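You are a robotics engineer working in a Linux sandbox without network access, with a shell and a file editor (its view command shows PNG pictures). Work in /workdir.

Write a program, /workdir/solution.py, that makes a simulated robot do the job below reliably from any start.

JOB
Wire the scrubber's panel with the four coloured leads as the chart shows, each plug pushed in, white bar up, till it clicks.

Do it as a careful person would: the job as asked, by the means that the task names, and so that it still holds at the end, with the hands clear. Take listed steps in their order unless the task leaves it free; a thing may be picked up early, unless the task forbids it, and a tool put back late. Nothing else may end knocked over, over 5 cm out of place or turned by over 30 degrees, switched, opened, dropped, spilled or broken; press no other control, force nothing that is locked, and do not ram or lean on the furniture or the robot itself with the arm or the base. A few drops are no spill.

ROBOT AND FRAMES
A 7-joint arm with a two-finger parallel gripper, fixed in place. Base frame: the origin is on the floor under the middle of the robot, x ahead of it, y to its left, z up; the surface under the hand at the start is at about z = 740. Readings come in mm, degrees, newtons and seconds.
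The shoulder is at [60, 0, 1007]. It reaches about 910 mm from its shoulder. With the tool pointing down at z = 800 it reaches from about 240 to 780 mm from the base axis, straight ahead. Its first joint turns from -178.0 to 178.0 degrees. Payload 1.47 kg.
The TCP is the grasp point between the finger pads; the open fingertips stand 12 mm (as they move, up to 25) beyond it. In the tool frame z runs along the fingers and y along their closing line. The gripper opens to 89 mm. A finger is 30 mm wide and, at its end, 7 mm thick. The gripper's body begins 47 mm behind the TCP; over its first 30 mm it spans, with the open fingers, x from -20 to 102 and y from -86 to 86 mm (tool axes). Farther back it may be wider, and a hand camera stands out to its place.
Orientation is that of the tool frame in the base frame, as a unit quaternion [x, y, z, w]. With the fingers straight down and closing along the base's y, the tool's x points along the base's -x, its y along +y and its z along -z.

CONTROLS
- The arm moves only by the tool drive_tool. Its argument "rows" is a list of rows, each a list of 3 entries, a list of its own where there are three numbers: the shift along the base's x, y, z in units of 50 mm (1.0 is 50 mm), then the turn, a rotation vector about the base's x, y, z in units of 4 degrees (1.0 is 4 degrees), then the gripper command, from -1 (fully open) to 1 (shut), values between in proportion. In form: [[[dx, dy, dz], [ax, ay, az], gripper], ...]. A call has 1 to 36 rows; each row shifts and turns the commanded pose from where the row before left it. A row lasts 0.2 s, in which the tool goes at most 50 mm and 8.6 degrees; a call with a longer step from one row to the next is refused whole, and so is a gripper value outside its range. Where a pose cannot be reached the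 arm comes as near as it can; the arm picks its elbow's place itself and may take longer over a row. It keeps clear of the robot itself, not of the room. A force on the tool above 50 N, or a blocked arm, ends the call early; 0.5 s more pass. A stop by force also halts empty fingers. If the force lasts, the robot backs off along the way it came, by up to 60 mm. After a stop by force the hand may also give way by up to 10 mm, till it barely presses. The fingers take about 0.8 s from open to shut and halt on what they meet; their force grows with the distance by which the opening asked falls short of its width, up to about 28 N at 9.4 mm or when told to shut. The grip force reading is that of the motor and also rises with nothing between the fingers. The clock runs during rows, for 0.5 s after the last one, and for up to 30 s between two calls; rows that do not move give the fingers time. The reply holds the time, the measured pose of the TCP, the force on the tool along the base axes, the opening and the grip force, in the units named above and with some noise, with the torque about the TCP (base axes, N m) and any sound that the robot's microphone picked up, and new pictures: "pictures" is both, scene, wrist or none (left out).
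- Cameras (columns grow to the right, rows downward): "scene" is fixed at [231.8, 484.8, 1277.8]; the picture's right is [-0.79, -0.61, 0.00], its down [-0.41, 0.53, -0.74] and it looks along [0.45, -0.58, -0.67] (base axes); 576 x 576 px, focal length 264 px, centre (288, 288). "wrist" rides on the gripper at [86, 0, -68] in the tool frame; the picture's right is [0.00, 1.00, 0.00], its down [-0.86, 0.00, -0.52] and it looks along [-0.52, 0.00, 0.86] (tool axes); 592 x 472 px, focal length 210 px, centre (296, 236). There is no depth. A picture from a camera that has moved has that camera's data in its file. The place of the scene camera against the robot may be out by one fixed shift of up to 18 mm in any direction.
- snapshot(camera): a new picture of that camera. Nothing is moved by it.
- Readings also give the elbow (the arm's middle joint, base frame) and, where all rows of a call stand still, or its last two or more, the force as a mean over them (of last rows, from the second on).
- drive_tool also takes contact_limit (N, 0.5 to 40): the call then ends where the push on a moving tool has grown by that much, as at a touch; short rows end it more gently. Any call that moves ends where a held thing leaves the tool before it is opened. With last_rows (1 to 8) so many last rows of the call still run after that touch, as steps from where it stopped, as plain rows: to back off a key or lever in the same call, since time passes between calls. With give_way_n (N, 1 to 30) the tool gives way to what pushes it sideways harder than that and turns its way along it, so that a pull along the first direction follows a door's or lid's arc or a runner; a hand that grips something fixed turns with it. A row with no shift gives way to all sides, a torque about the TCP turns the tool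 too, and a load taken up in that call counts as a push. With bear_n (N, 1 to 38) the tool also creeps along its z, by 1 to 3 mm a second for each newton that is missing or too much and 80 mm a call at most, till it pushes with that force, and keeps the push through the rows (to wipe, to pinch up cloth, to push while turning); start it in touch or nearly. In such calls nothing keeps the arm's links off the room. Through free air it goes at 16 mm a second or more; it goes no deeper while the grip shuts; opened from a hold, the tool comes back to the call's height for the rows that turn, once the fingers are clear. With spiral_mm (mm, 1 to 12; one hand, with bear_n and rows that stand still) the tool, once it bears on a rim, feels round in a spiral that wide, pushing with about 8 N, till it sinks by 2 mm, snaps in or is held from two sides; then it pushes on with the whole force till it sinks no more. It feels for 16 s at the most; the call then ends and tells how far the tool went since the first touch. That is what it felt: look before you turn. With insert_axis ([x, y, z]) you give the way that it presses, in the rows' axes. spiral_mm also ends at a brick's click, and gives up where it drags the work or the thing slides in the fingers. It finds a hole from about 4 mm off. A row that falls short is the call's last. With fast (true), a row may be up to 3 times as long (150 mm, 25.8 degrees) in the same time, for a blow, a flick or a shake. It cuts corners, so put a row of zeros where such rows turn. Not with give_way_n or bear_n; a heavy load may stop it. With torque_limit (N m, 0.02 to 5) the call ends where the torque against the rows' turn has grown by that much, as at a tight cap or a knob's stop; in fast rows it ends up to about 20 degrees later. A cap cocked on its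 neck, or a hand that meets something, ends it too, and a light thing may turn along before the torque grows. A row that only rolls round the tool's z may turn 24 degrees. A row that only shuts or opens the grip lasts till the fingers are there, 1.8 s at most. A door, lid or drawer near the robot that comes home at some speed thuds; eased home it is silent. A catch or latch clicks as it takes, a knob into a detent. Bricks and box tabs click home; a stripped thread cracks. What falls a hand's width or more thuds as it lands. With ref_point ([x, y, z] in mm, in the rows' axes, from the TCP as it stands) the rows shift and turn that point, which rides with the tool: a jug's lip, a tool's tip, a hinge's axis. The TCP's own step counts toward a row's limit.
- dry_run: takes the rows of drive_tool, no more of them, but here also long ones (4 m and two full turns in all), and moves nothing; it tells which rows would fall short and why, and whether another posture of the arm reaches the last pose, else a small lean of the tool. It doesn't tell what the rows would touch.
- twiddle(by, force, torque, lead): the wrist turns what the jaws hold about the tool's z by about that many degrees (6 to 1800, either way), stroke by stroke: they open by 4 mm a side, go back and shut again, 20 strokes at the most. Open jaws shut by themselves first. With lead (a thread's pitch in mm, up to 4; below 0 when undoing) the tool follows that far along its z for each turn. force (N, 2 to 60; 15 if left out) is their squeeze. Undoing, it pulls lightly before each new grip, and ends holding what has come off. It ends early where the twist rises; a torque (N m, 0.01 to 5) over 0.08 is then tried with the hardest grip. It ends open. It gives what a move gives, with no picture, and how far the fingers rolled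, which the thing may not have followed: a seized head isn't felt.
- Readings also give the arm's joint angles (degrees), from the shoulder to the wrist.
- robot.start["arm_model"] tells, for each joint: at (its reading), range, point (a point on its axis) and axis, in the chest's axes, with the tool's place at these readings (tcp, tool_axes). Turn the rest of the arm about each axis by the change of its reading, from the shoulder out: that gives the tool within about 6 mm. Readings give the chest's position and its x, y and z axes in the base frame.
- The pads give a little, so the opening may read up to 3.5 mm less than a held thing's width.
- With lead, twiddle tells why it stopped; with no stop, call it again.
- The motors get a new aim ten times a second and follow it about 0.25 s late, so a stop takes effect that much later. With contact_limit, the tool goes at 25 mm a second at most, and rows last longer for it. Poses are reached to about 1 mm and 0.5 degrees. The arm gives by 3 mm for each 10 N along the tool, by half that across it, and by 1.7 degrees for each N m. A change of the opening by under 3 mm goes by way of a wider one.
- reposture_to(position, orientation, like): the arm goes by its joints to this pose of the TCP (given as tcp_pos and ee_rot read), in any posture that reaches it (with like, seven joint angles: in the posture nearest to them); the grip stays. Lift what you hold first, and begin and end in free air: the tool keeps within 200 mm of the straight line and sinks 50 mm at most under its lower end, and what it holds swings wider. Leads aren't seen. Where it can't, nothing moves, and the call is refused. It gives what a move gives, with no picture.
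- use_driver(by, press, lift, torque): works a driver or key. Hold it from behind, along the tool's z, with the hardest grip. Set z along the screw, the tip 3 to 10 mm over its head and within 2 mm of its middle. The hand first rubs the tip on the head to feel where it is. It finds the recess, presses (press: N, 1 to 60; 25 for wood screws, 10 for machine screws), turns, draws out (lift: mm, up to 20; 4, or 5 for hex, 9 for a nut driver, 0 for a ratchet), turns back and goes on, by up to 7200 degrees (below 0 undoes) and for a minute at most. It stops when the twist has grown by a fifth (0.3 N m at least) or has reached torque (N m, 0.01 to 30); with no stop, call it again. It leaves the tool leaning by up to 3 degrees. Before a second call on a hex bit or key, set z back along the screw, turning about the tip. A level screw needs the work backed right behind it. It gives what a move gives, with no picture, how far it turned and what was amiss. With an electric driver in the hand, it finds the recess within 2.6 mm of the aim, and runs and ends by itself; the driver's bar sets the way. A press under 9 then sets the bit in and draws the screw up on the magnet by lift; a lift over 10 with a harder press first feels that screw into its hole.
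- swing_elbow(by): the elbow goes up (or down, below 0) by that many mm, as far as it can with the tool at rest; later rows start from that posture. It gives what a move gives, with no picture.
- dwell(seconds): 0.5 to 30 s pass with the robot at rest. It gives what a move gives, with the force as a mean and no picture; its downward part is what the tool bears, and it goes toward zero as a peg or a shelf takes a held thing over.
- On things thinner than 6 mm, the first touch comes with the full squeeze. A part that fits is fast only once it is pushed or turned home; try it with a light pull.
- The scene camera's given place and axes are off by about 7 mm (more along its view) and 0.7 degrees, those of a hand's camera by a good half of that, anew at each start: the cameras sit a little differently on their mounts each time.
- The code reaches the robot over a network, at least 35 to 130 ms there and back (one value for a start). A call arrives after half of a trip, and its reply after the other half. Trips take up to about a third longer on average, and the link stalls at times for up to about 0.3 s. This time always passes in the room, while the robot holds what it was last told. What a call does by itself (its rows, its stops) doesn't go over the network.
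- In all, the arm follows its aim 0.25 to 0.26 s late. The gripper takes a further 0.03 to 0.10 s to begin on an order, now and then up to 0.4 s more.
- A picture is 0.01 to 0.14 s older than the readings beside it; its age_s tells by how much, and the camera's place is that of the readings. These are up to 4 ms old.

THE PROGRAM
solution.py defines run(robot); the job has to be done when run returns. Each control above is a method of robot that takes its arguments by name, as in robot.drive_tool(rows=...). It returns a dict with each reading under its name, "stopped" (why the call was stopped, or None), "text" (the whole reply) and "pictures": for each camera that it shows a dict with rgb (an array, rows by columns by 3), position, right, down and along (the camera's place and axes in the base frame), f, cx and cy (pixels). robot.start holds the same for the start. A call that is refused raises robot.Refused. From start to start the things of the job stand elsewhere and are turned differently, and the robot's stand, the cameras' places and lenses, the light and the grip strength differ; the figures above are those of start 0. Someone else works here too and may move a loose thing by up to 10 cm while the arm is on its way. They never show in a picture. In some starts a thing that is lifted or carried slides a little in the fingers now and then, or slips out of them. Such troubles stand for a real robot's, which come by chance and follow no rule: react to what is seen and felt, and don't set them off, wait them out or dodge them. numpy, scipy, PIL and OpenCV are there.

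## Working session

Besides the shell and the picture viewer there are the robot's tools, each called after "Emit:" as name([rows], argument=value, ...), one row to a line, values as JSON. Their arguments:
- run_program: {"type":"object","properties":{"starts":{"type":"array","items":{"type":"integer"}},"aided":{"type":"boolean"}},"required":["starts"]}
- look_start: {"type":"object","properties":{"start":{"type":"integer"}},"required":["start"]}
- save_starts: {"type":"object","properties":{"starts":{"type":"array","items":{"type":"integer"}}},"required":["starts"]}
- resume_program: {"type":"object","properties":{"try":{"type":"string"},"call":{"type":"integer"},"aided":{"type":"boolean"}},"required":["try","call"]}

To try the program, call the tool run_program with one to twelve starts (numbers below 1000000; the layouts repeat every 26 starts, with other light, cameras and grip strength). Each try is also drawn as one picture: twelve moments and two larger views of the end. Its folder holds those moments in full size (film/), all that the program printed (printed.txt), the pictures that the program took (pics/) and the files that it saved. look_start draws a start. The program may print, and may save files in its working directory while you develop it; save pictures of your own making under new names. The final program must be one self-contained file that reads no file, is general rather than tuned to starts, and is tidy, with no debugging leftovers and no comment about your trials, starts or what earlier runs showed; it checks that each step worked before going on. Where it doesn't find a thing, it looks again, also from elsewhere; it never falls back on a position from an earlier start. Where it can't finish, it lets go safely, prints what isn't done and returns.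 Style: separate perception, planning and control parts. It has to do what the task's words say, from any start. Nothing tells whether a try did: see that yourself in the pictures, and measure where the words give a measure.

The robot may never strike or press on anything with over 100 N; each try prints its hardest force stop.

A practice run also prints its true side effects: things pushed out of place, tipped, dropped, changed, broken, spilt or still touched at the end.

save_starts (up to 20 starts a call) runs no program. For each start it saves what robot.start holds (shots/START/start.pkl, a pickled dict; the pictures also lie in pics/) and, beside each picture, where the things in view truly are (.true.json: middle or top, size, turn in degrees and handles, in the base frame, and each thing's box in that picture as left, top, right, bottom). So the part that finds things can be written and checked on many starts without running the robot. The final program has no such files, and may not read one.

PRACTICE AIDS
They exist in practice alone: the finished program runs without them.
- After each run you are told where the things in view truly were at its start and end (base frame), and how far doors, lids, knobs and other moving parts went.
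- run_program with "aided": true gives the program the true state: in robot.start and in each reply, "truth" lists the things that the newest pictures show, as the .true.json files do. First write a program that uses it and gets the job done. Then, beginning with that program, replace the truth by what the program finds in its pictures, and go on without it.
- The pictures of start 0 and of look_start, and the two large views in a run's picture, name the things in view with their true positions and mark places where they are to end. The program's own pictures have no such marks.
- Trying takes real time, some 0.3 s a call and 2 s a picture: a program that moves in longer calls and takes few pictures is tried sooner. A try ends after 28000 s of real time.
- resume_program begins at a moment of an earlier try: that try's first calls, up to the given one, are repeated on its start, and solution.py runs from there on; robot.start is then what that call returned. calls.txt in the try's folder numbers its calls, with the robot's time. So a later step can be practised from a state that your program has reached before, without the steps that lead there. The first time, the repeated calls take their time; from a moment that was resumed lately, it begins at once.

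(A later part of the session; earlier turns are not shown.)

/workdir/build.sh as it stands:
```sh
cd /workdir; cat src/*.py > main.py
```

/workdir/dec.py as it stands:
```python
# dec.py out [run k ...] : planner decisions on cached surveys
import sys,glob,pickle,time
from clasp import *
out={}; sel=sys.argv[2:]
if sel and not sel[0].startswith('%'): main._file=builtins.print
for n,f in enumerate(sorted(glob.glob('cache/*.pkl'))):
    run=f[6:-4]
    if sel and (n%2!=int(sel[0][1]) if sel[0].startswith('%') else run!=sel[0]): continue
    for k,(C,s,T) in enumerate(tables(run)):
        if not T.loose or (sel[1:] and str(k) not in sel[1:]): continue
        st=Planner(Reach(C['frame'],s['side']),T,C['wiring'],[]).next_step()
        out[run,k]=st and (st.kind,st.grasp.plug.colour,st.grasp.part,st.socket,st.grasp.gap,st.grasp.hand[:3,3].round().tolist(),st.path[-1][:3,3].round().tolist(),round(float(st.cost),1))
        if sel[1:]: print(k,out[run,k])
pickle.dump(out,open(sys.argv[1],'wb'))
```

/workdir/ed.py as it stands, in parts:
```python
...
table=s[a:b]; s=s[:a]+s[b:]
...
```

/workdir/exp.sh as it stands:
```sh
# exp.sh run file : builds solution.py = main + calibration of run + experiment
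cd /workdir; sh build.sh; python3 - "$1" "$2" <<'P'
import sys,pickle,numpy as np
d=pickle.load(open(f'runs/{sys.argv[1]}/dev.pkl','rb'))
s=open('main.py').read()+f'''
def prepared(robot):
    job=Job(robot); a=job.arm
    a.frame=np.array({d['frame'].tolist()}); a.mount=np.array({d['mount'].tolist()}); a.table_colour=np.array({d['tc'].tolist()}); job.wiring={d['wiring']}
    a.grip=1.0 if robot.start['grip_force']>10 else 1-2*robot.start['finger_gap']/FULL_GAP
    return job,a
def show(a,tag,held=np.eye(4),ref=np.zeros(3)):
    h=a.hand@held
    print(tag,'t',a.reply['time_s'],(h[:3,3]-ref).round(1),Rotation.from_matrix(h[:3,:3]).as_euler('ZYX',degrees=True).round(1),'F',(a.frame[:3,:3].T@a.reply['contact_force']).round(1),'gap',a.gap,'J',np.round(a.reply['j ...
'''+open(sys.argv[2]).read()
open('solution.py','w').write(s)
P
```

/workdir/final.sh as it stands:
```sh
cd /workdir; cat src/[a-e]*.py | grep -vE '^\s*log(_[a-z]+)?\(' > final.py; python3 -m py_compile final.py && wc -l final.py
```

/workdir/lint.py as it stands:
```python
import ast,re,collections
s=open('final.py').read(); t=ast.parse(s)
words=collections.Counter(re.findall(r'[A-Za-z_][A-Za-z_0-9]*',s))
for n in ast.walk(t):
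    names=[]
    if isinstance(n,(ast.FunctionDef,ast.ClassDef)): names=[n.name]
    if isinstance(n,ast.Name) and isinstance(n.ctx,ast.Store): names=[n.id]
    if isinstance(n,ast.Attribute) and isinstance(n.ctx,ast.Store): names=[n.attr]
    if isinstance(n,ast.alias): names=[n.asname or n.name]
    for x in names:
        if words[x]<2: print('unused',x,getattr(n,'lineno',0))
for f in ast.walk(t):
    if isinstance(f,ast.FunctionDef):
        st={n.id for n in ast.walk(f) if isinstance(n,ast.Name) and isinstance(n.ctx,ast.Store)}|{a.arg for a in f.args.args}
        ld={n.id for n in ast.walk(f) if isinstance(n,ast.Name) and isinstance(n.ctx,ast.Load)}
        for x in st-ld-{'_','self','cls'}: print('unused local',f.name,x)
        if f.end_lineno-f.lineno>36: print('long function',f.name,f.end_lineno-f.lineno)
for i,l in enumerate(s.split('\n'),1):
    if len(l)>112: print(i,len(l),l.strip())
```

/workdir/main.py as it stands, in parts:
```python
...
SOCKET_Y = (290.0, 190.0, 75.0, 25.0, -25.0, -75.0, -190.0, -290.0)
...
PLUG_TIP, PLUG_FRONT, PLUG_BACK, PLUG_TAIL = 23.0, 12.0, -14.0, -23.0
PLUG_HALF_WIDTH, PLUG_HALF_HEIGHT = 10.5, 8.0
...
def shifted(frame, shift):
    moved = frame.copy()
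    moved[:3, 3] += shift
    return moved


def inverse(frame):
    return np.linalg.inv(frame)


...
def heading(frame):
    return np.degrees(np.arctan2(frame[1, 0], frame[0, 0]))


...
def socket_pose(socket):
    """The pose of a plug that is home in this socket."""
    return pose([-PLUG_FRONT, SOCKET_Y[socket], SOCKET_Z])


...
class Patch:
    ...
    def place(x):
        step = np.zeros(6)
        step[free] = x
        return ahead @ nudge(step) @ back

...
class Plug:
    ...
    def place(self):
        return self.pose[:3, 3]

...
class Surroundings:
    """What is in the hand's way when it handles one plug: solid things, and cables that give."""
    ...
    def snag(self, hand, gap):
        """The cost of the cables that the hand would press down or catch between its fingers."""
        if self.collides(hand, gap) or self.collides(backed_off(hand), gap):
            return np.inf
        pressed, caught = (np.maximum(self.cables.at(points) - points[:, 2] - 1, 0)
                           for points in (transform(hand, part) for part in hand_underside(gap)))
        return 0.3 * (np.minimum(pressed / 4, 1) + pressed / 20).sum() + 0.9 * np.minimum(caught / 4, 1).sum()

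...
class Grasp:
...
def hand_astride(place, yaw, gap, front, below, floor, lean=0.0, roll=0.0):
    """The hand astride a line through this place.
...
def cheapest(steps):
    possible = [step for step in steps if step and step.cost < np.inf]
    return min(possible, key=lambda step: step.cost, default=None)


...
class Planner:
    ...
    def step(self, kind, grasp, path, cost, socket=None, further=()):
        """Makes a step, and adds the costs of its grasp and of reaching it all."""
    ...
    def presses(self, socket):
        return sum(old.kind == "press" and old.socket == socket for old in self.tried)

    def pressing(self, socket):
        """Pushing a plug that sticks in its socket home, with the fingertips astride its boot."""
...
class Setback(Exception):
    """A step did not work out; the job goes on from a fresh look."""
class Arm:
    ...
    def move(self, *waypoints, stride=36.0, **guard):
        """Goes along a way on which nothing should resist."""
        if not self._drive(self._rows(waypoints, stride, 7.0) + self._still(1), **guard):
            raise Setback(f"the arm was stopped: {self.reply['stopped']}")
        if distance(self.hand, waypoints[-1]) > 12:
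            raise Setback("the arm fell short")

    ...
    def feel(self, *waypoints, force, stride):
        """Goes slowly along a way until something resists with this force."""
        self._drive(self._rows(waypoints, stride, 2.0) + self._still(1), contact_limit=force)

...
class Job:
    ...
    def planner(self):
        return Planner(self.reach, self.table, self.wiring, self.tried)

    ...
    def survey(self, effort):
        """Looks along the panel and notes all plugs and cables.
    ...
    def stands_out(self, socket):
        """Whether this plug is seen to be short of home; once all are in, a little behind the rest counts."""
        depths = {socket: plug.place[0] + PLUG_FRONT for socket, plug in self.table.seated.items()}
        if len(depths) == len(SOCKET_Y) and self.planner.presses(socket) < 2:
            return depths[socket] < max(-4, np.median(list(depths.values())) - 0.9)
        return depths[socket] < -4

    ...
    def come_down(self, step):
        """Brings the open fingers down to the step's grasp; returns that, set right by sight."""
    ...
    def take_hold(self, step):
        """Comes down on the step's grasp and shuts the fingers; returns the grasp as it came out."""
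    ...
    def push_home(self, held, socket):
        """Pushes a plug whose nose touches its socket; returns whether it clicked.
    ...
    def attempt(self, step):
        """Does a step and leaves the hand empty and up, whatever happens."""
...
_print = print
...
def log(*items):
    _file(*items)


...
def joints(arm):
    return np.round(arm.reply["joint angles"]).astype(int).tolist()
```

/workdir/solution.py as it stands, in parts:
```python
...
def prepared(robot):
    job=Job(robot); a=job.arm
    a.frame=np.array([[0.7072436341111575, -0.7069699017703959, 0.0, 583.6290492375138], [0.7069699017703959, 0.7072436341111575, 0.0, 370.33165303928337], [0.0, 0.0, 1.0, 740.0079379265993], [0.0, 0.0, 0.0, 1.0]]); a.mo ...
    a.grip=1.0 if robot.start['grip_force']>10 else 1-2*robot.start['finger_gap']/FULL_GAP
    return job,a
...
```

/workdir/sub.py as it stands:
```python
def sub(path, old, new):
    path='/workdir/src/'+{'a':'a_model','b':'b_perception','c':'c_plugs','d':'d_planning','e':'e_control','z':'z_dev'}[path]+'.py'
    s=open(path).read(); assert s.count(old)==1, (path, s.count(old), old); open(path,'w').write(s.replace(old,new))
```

View /workdir/v/a.png

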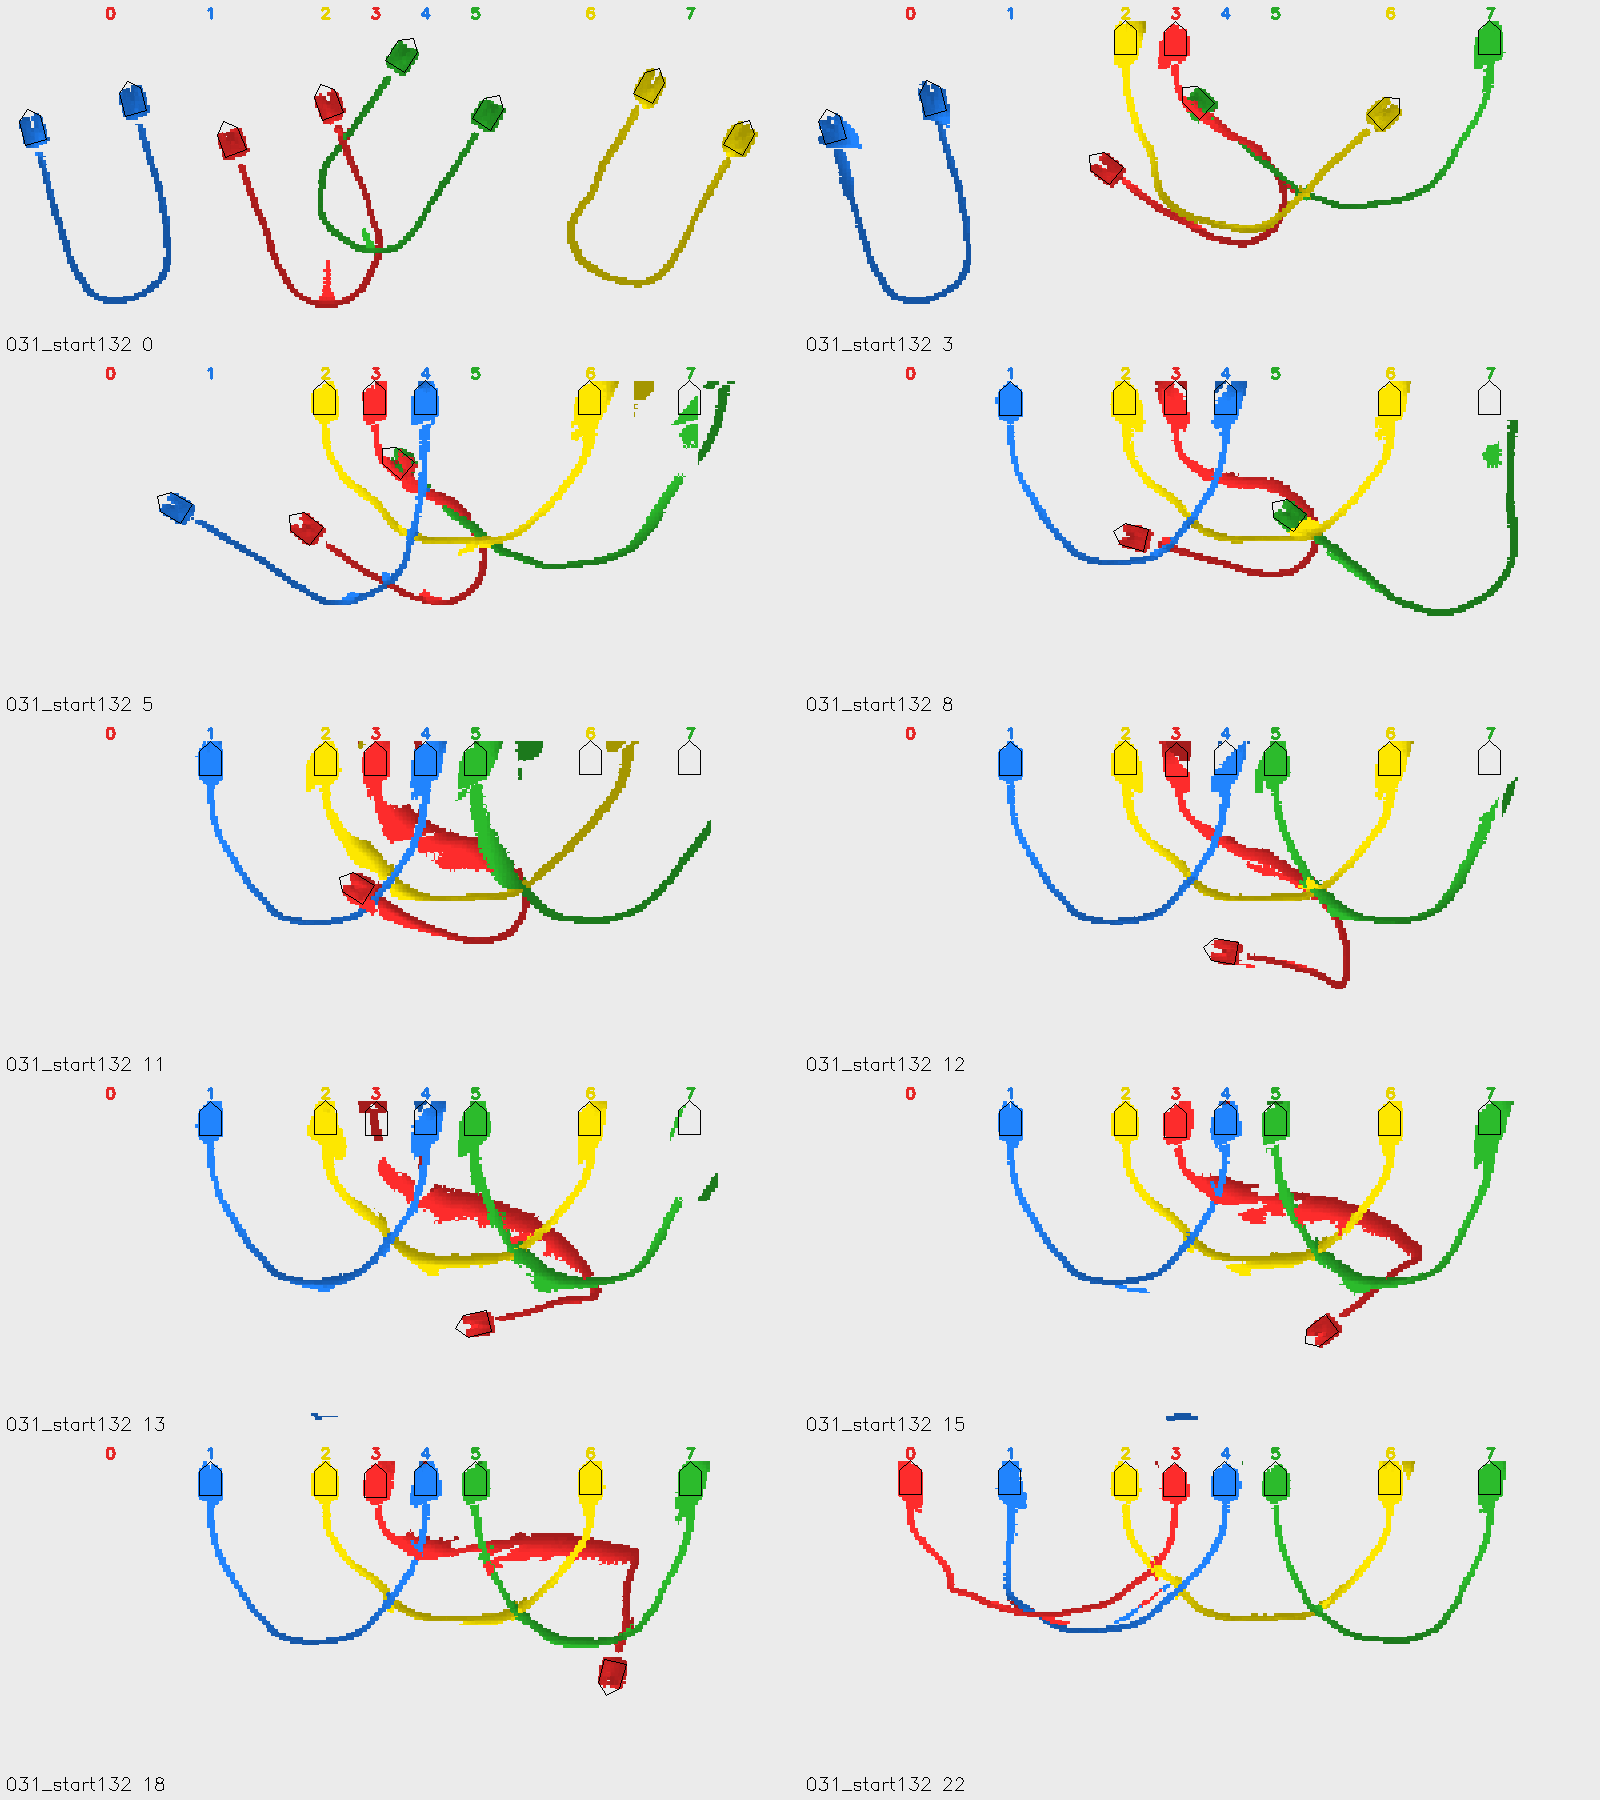

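```bash
cd /workdir && export OMP_NUM_THREADS=1 && cat > ch8.py <<'E'
from sub import sub
sub('d','''        """Pushing a plug that sticks in its socket home, with the fingertips astride its boot."""
        if self.presses(socket) > 3:
            return None
        plug, gap, steps = self.table.seated[socket], 13.0, []
        around, home = Surroundings(self.table, plug), socket_pose(socket)
        for lean in (4, 10, 16, 22):
            pressed = hand_astride(home[:3, 3], 0, gap, PLUG_BACK, 1, 0, lean)
            hand = shifted(pressed, [min(plug.place[0] - home[0, 3], -3) - 6, 0, 0])
            grasp = Grasp(plug, hand, gap, 0.1 * lean + around.snag(hand, gap), "boot")
            steps.append(self.step("press", grasp, [pressed], 0, socket, [shifted(pressed, [8, 0, 0])]))
        return cheapest(steps)
''','''        """Taking a plug that sticks in its socket by its body again, which squares it, and pushing it home."""
        if self.presses(socket) > 3:
            return None
        plug, home, steps = self.table.seated[socket], socket_pose(socket), []
        around = Surroundings(self.table, plug)
        for room, lean in itertools.product((12, 7), (0, 8, 14, 20)):
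            gap = plug.width + room
            pressed = hand_astride(home[:3, 3], 0, gap, 6, PLUG_HALF_HEIGHT + 0.2 * lean, 0, lean)
            hand = shifted(pressed, [min(plug.place[0] - home[0, 3], 0), 0, 0])
            grasp = Grasp(plug, hand, gap, 0.1 * (lean - room) + around.snag(hand, gap), "body")
            steps.append(self.step("press", grasp, [pressed], 0, socket, [shifted(pressed, [8, 0, 0])]))
        return cheapest(steps)
''')
sub('d','''# where the fingers go: "body", "boot" or "cable"''','''# where the fingers go: "body" or "cable"''')
sub('d','''        side_of_partner = np.sign(plug.place[1] - errand.partner[1, 3])
        spots = [spot for spot in spots if (spot[1, 3] - errand.partner[1, 3]) * side_of_partner > 50]
''','''        side = np.sign((SOCKET_Y[errand.socket] if errand.anchored else plug.place[1]) - errand.partner[1, 3])
        spots = [spot for spot in spots if (spot[1, 3] - errand.partner[1, 3]) * side > 50]
''')
sub('e','''    GAPS = {"insert": (20, 22.8), "lay": (15, 28), "drag": (0.5, 32), "haul": (0.5, 12)}''',
'''    GAPS = {"insert": (20, 22.8), "press": (20, 24), "lay": (15, 28), "drag": (0.5, 32), "haul": (0.5, 12)}''')
sub('e','''        """Whether this plug is seen to be short of home; once all are in, a little behind the rest counts."""
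        depths = {socket: plug.place[0] + PLUG_FRONT for socket, plug in self.table.seated.items()}
        if len(depths) == len(SOCKET_Y) and self.planner.presses(socket) < 2:
            return depths[socket] < max(-4, np.median(list(depths.values())) - 0.9)
        return depths[socket] < -4
''','''        """Whether this plug is seen to be short of home; once all are in, a little out of line counts."""
        offsets = {socket: (plug.pose - socket_pose(socket))[:3, 3] for socket, plug in self.table.seated.items()}
        x, y, z = offsets[socket] - np.median(list(offsets.values()), axis=0)
        strict = len(offsets) == len(SOCKET_Y) and self.planner.presses(socket) < 2
        return offsets[socket][0] < -4 or strict and np.linalg.norm([min(x, 0), y, 0.6 * z]) > 0.9
''')
sub('e','''        """Pushes a plug that is in its socket with the fingertips, and feels whether it is home."""
        arm = self.arm
        self.come_down(step)
        arm.feel(shifted(step.path[-1], [7, 0, 0]), force=0.8 * self.PUSH, stride=0.8)
        short = (step.path[-1] - arm.hand)[0, 3]
        log("   pressed short by %.1f" % short, joints(arm))
        arm.move(shifted(arm.hand, [-4, 0, 0]), stride=4)
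        if abs(short) > 3.5:
            raise Setback("the plug is not home")
''','''        """Takes a plug that is in its socket again, pushes it, and feels whether it is home."""
        arm, grasp = self.arm, self.take_hold(step)
        arm.feel(shifted(arm.hand, [(step.path[-1] - arm.hand)[0, 3] + 13, 0, 0]), force=self.PUSH, stride=0.8)
        log("   pressed by", (arm.hand - grasp.hand)[:3, 3].round(1), "to", (arm.hand @ grasp.held - socket_pose(step.socket))[:3, 3].round(1), joints(arm))
        if (socket_pose(step.socket) - arm.hand @ grasp.held)[0, 3] > 4:
            if not self.push_home(grasp.held, step.socket):
                raise Setback("the plug is not home")
''')
E
python3 ch8.py && sh build.sh && tail -12 runs/031_start106/calls.txt | head -0; grep -n "SURVEY 16" runs/031_start106/log.txt; awk '$2>868 && $2<873' runs/031_start106/calls.txt;  grep -n "SURVEY 12" runs/031_start108/log.txt; awk '$2>664 && $2<672' runs/031_start108/calls.txt
```

```text
303:SURVEY 16 views 90 to 94 t 870.4 seated [0, 1, 2, 3, 4, 5, 6, 7] home [0, 1, 2, 3, 4, 6, 7]
436 869.6 s drive_tool
437 870.4 s drive_tool
274:SURVEY 12 views 67 to 71 t 668.3 seated [0, 1, 2, 3, 4, 5, 6, 7] home [0, 1, 2, 3, 4, 5, 6]
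351 665.0 s drive_tool
352 665.7 s drive_tool
353 665.8 s dry_run
354 667.6 s drive_tool
355 668.3 s drive_tool
```

```bash
cd /workdir && cat > x9.py <<'E'
def run(robot):
    job,a=prepared(robot)
    def report():
        job.survey(1)
        for s,p in sorted(job.table.seated.items()): _print(s,(p.pose-socket_pose(s))[:3,3].round(1),'yaw %.1f pitch %.1f'%(heading(p.pose),p.pitch),job.stands_out(s))
    report()
    for s in sorted(job.table.seated):
        step=job.planner.pressing(s)
        if step: job.attempt(step)
        else: _print('no step',s)
    report()
E
sh exp.sh 031_start108 x9.py
```

```text
(no output)
```

Emit:
resume_program(try="031_start108", call=355)

```text
start 108: the program ran to its end; ended at 839 s after 118 calls; force stops 0; side effects: none; picture: runs/035_start108/film.png
truly, at the start (base frame, mm): red lead middle [451.0, 167.0, 745.0]; red plug middle [425.0, 290.0, 748.0], turned -48.0 degrees; red plug middle [527.0, 269.0, 748.0], turned -114.0 degrees; blue lead middle [359.0, 333.0, 743.0]; blue plug middle [424.0, 432.0, 748.0], turned 40.0 degrees; blue plug middle [491.0, 353.0, 748.0], turned 13.0 degrees; yellow lead middle [523.0, -54.0, 742.0]; yellow plug middle [578.0, 60.0, 748.0], turned -166.0 degrees; yellow plug middle [645.0, -20.0, 748.0], turned -140.0 degrees; green lead middle [503.0, 102.0, 745.0]; green plug middle [573.0, 207.0, 749.0], turned -150.0 degrees; green plug middle [630.0, 118.0, 748.0], turned -168.0 degrees
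truly, at the end (base frame, mm): red lead middle [385.0, 301.0, 752.0]; red plug middle [405.0, 461.0, 780.0], turned 114.0 degrees; red plug middle [512.0, 276.0, 748.0], turned -35.0 degrees; blue lead middle [471.0, 248.0, 762.0]; blue plug middle [475.0, 390.0, 780.0], turned 132.0 degrees; blue plug middle [627.0, 238.0, 780.0], turned 77.0 degrees; yellow lead middle [585.0, 147.0, 759.0]; yellow plug middle [557.0, 309.0, 780.0], turned 91.0 degrees; yellow plug middle [744.0, 122.0, 780.0], turned 105.0 degrees; green lead middle [661.0, 59.0, 759.0]; green plug middle [663.0, 203.0, 780.0], turned 64.0 degrees; green plug middle [815.0, 51.0, 780.0], turned -51.0 degrees
0 [-1.4 -0.1  0.4] yaw 1.8 pitch -0.9 False
1 [-1.7  0.1  0.6] yaw 1.0 pitch -0.7 False
2 [-4.5 -0.1 -0.1] yaw 2.1 pitch 0.5 True
4 [-1.1  0.2  0.3] yaw 1.2 pitch -0.4 False
5 [-5.1  0.2  0.3] yaw 0.9 pitch -0.7 True
6 [-1.2  0.4  0.1] yaw 1.1 pitch -0.6 False
7 [-3.6  1.1 -0. ] yaw -1.7 pitch 0.1 False
0 [-1.5  0.2  0. ] yaw 1.2 pitch -0.1 False
1 [-1.7  0.2  0.3] yaw 0.9 pitch -0.1 False
2 [-1.6  0.1 -0.4] yaw 1.5 pitch 0.9 False
4 [-1.4  0.3  0.2] yaw 0.8 pitch -0.2 False
5 [-1.7  0.1  0.1] yaw 1.1 pitch -0.4 False
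6 [-1.2  0.4  0.1] yaw 1.1 pitch -0.5 False
7 [-1.1  0.2  0. ] yaw 0.8 pitch 0.1 False
```

```bash
cd /workdir && grep -vE "^      (option|remedy|socket)|^         drag" runs/035_start108/log.txt | cut -c1-170
```

```text
   wind wrist 1 was 1 [135, 14, -84, 124, 19, 55, 176]
   wind wrist 1 was 1 [138, 31, -92, 122, 35, 64, 164]
SURVEY 0 views 0 to 6 t 707.9 seated [0, 1, 2, 4, 5, 6, 7] home []
   plug red [-67.5  83.7   8. ] yaw 10.8 pitch 0.0 roll 0.0 match 0.86
STEP press red body -> 0 side 1 gap 33.0 cost -1.2/-1.2 hand [-22. 290.  57.] [0. 0. 0.] to [-21. 290.  57.] t 707.9
   down [-0.1 -0.3  0.6]
   gap 22.0 27.6 held [  9.2   0.  -17.3] [83, 36, -34, 104, 26, 48, 171]
      t 726.7  heard None stop stopped in row 14: the force on the tool changed by as much as was asked; the commanded po [1.1, -1.0, -0.2]
   pressed by [ 0.4 -0.1 -0.1] to [-1.2 -0.4  0.2] [83, 36, -34, 103, 26, 49, 171]
STEP press blue body -> 1 side 1 gap 33.0 cost -1.2/-1.2 hand [-23. 190.  57.] [0. 0. 0.] to [-21. 190.  57.] t 729.9
   down [0.9 0.4 0.1]
   gap 22.1 27.3 held [  8.2   0.  -16.7] [74, 36, -35, 104, 26, 49, 161]
      t 740.4  heard None stop stopped in row 13: the force on the tool changed by as much as was asked; the commanded po [-1.0, -2.9, 1.2]
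   pressed by [ 0.3 -0.1  0. ] to [-1.6 -0.5  0.5] [73, 36, -35, 104, 26, 50, 161]
STEP press yellow body -> 2 side 1 gap 33.0 cost -1.2/-1.2 hand [-25.  75.  57.] [0. 0. 0.] to [-21.  75.  57.] t 743.1
   down [0.3 0.1 0.5]
   gap 21.4 28.2 held [  8.9   0.  -17.8] [62, 38, -35, 101, 27, 50, 150]
      t 755.1  heard snap stop stopped in row 16: the force on the tool changed by as much as was asked; the commanded po [0.0, -0.4, -0.3]
   pressed by [ 3.9 -0.6 -0.1] to [-0.7 -0.7 -0.3] [61, 38, -35, 100, 27, 51, 150]
STEP press blue body -> 4 side 1 gap 33.0 cost -1.2/-1.2 hand [-22. -25.  57.] [0. 0. 0.] to [-21. -25.  57.] t 758.0
   down [-0.1 -0.2  1.3]
   gap 22.0 28.1 held [  8.8   0.  -17.2] [49, 43, -34, 92, 28, 54, 140]
      t 768.5  heard None stop stopped in row 12: the force on the tool changed by as much as was asked; the commanded po [0.0, 1.5, -0.3]
   pressed by [ 0.3 -0.1 -0.3] to [-0.9 -0.7 -0. ] [49, 43, -34, 91, 28, 54, 141]
STEP press green body -> 5 side 1 gap 33.0 cost -1.2/-1.2 hand [-26. -75.  57.] [0. 0. 0.] to [-21. -75.  57.] t 771.1
   down [-0.   1.9  1.2]
   gap 21.8 27.9 held [  9.6   0.  -16.7] [43, 46, -33, 86, 28, 56, 137]
      t 783.1  heard snap stop stopped in row 16: the force on the tool changed by as much as was asked; the commanded po [0.2, -0.3, 0.1]
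   pressed by [ 4.5 -0.3  0. ] to [-0.8 -0.7  0.2] [42, 47, -33, 84, 28, 57, 138]
STEP press yellow body -> 6 side 1 gap 33.0 cost -1.2/-1.2 hand [ -22. -190.   57.] [0. 0. 0.] to [ -21. -190.   57.] t 785.8
   down [-0.3  1.  -0.8]
   gap 22.0 27.6 held [  9.4   0.  -16.4] [26, 59, -30, 61, 29, 66, 132]
      t 796.5  heard None stop stopped in row 13: the force on the tool changed by as much as was asked; the commanded po [1.2, -1.8, 0.1]
   pressed by [ 0.4 -0.1 -0.2] to [-1.  -0.5 -0.3] [26, 60, -30, 59, 28, 68, 133]
STEP press green body -> 7 side 1 gap 33.0 cost 0.8/0.8 hand [ -32. -290.   57.] [  0. -20.   0.] to [ -29. -290.   57.] t 799.2
   down [-1.5  0.1 -2.1]
   gap 22.6 28.6 held [  9.5   0.  -21.7] [12, 60, -22, 61, 42, 52, 114]
      t 811.8  heard None stop stopped in row 15: the force on the tool changed by as much as was asked; the commanded po [-1.8, -1.8, 0.3]
   pressed by [ 2.8 -0.7  0.1] to [-0.8 -0.8  0. ] [11, 61, -22, 60, 41, 54, 114]
   wind wrist 1 was 1 [139, 16, -88, 124, 20, 57, 175]
SURVEY 1 views 7 to 13 t 839.4 seated [0, 1, 2, 4, 5, 6, 7] home [0, 1, 2, 4, 5, 6, 7]
   plug red [-67.8  83.8   7.9] yaw 10.9 pitch 0.0 roll 0.0 match 0.84
```

```bash
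cd /workdir && export OMP_NUM_THREADS=1 && cat > ch9.py <<'E'
from sub import sub
sub('d','''            grasp = Grasp(plug, hand, gap, 0.1 * (lean - room) + around.snag(hand, gap), "body")
''','''            grasp = Grasp(plug, hand, gap, 0.1 * lean + room_cost + around.snag(hand, gap), "body")
''')
sub('d','''        for room, lean in itertools.product((12, 7), (0, 8, 14, 20)):
''','''        for (room, room_cost), lean in itertools.product(((12, 0), (7, 1)), (0, 8, 14, 20)):
''')
sub('e','''    def stands_out(self, socket):
        """Whether this plug is seen to be short of home; once all are in, a little out of line counts."""
        offsets = {socket: (plug.pose - socket_pose(socket))[:3, 3] for socket, plug in self.table.seated.items()}
        x, y, z = offsets[socket] - np.median(list(offsets.values()), axis=0)
        strict = len(offsets) == len(SOCKET_Y) and self.planner.presses(socket) < 2
        return offsets[socket][0] < -4 or strict and np.linalg.norm([min(x, 0), y, 0.6 * z]) > 0.9
''','''    def in_doubt(self, socket):
        """Whether this plug is seen to be short of home, or is due to be pressed.

        Cables tug at the plugs while the work goes on. So when all are in, each is pressed once,
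        and once more if it is then a little out of line with the rest.
        """
        offsets = {other: (plug.pose - socket_pose(other))[:3, 3] for other, plug in self.table.seated.items()}
        x, y, z = offsets[socket] - np.median(list(offsets.values()), axis=0)
        due = 2 if np.linalg.norm([min(x, 0), y, 0.6 * z]) > 0.9 else 1
        return offsets[socket][0] < -4 or (len(offsets) == len(SOCKET_Y) and self.planner.presses(socket) < due)
''')
sub('e','''if not self.stands_out(socket)}''','''if not self.in_doubt(socket)}''')
sub('e','''                self.tried.pop()
''','''                self.tried = [old for old in self.tried[:-1] if old.kind != "press"]
''')
sub('e','''        arm.feel(shifted(arm.hand, [(step.path[-1] - arm.hand)[0, 3] + 13, 0, 0]), force=self.PUSH, stride=0.8)
''','''        home = socket_pose(step.socket) @ inverse(grasp.held)
        arm.feel(shifted(arm.hand, [(home - arm.hand)[0, 3] + 13, 0, 0]), force=self.PUSH, stride=0.8)
''')
sub('e','''        if (socket_pose(step.socket) - arm.hand @ grasp.held)[0, 3] > 4:
            if not self.push_home(grasp.held, step.socket):
                raise Setback("the plug is not home")
''','''        if (home - arm.hand)[0, 3] > 4 and not self.push_home(grasp.held, step.socket):
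            raise Setback("the plug is not home")
''')
E
python3 ch9.py && sh build.sh && sh final.sh && python3 lint.py && python3 dec.py /dev/null 031_start132 12 13 14 15 | grep -v "^         drag" | cut -c1-170
```

```text
1986 final.py
long function regrets 40
long function draw 37
      option red 0 regret 0.0 cover 0.0 burden 0.0 None
      remedy red 0 ('drag', 'body', 10.0)
12 ('drag', 'red', 'body', None, 36.0, [-203.0, -30.0, 26.0], [-221.0, -134.0, 28.0], 16.0)
      option red 0 regret 0.0 cover 0.0 burden 0.0 None
      remedy red 0 ('lay', 'body', 10.9)
13 ('lay', 'red', 'body', None, 36.0, [-212.0, -83.0, 26.0], [-75.0, 229.0, 28.0], 16.5)
      option red 0 regret 0.0 cover 0.0 burden 0.0 None
      remedy red 0 ('lay', 'body', 10.9)
14 ('lay', 'red', 'body', None, 36.0, [-226.0, -116.0, 26.0], [-75.0, 229.0, 28.0], 16.5)
      option red 0 regret 0.0 cover 0.0 burden 0.0 None
      remedy red 0 ('drag', 'body', 9.3)
15 ('drag', 'red', 'body', None, 36.0, [-217.0, -127.0, 26.0], [-211.0, -172.0, 28.0], 15.6)
```

```bash
cd /workdir && cp -r src src_v10 && sh build.sh && cp main.py solution.py && python3 lint.py; wc -l solution.py src/*.py; cat build.sh final.sh
```

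```text
long function regrets 40
long function draw 37
  2078 solution.py
   131 src/a_model.py
   261 src/b_perception.py
   499 src/c_plugs.py
   623 src/d_planning.py
   495 src/e_control.py
    69 src/z_dev.py
  4156 total
cd /workdir; cat src/*.py > main.py
cd /workdir; cat src/[a-e]*.py | grep -vE '^\s*log(_[a-z]+)?\(' > final.py; python3 -m py_compile final.py && wc -l final.py
```

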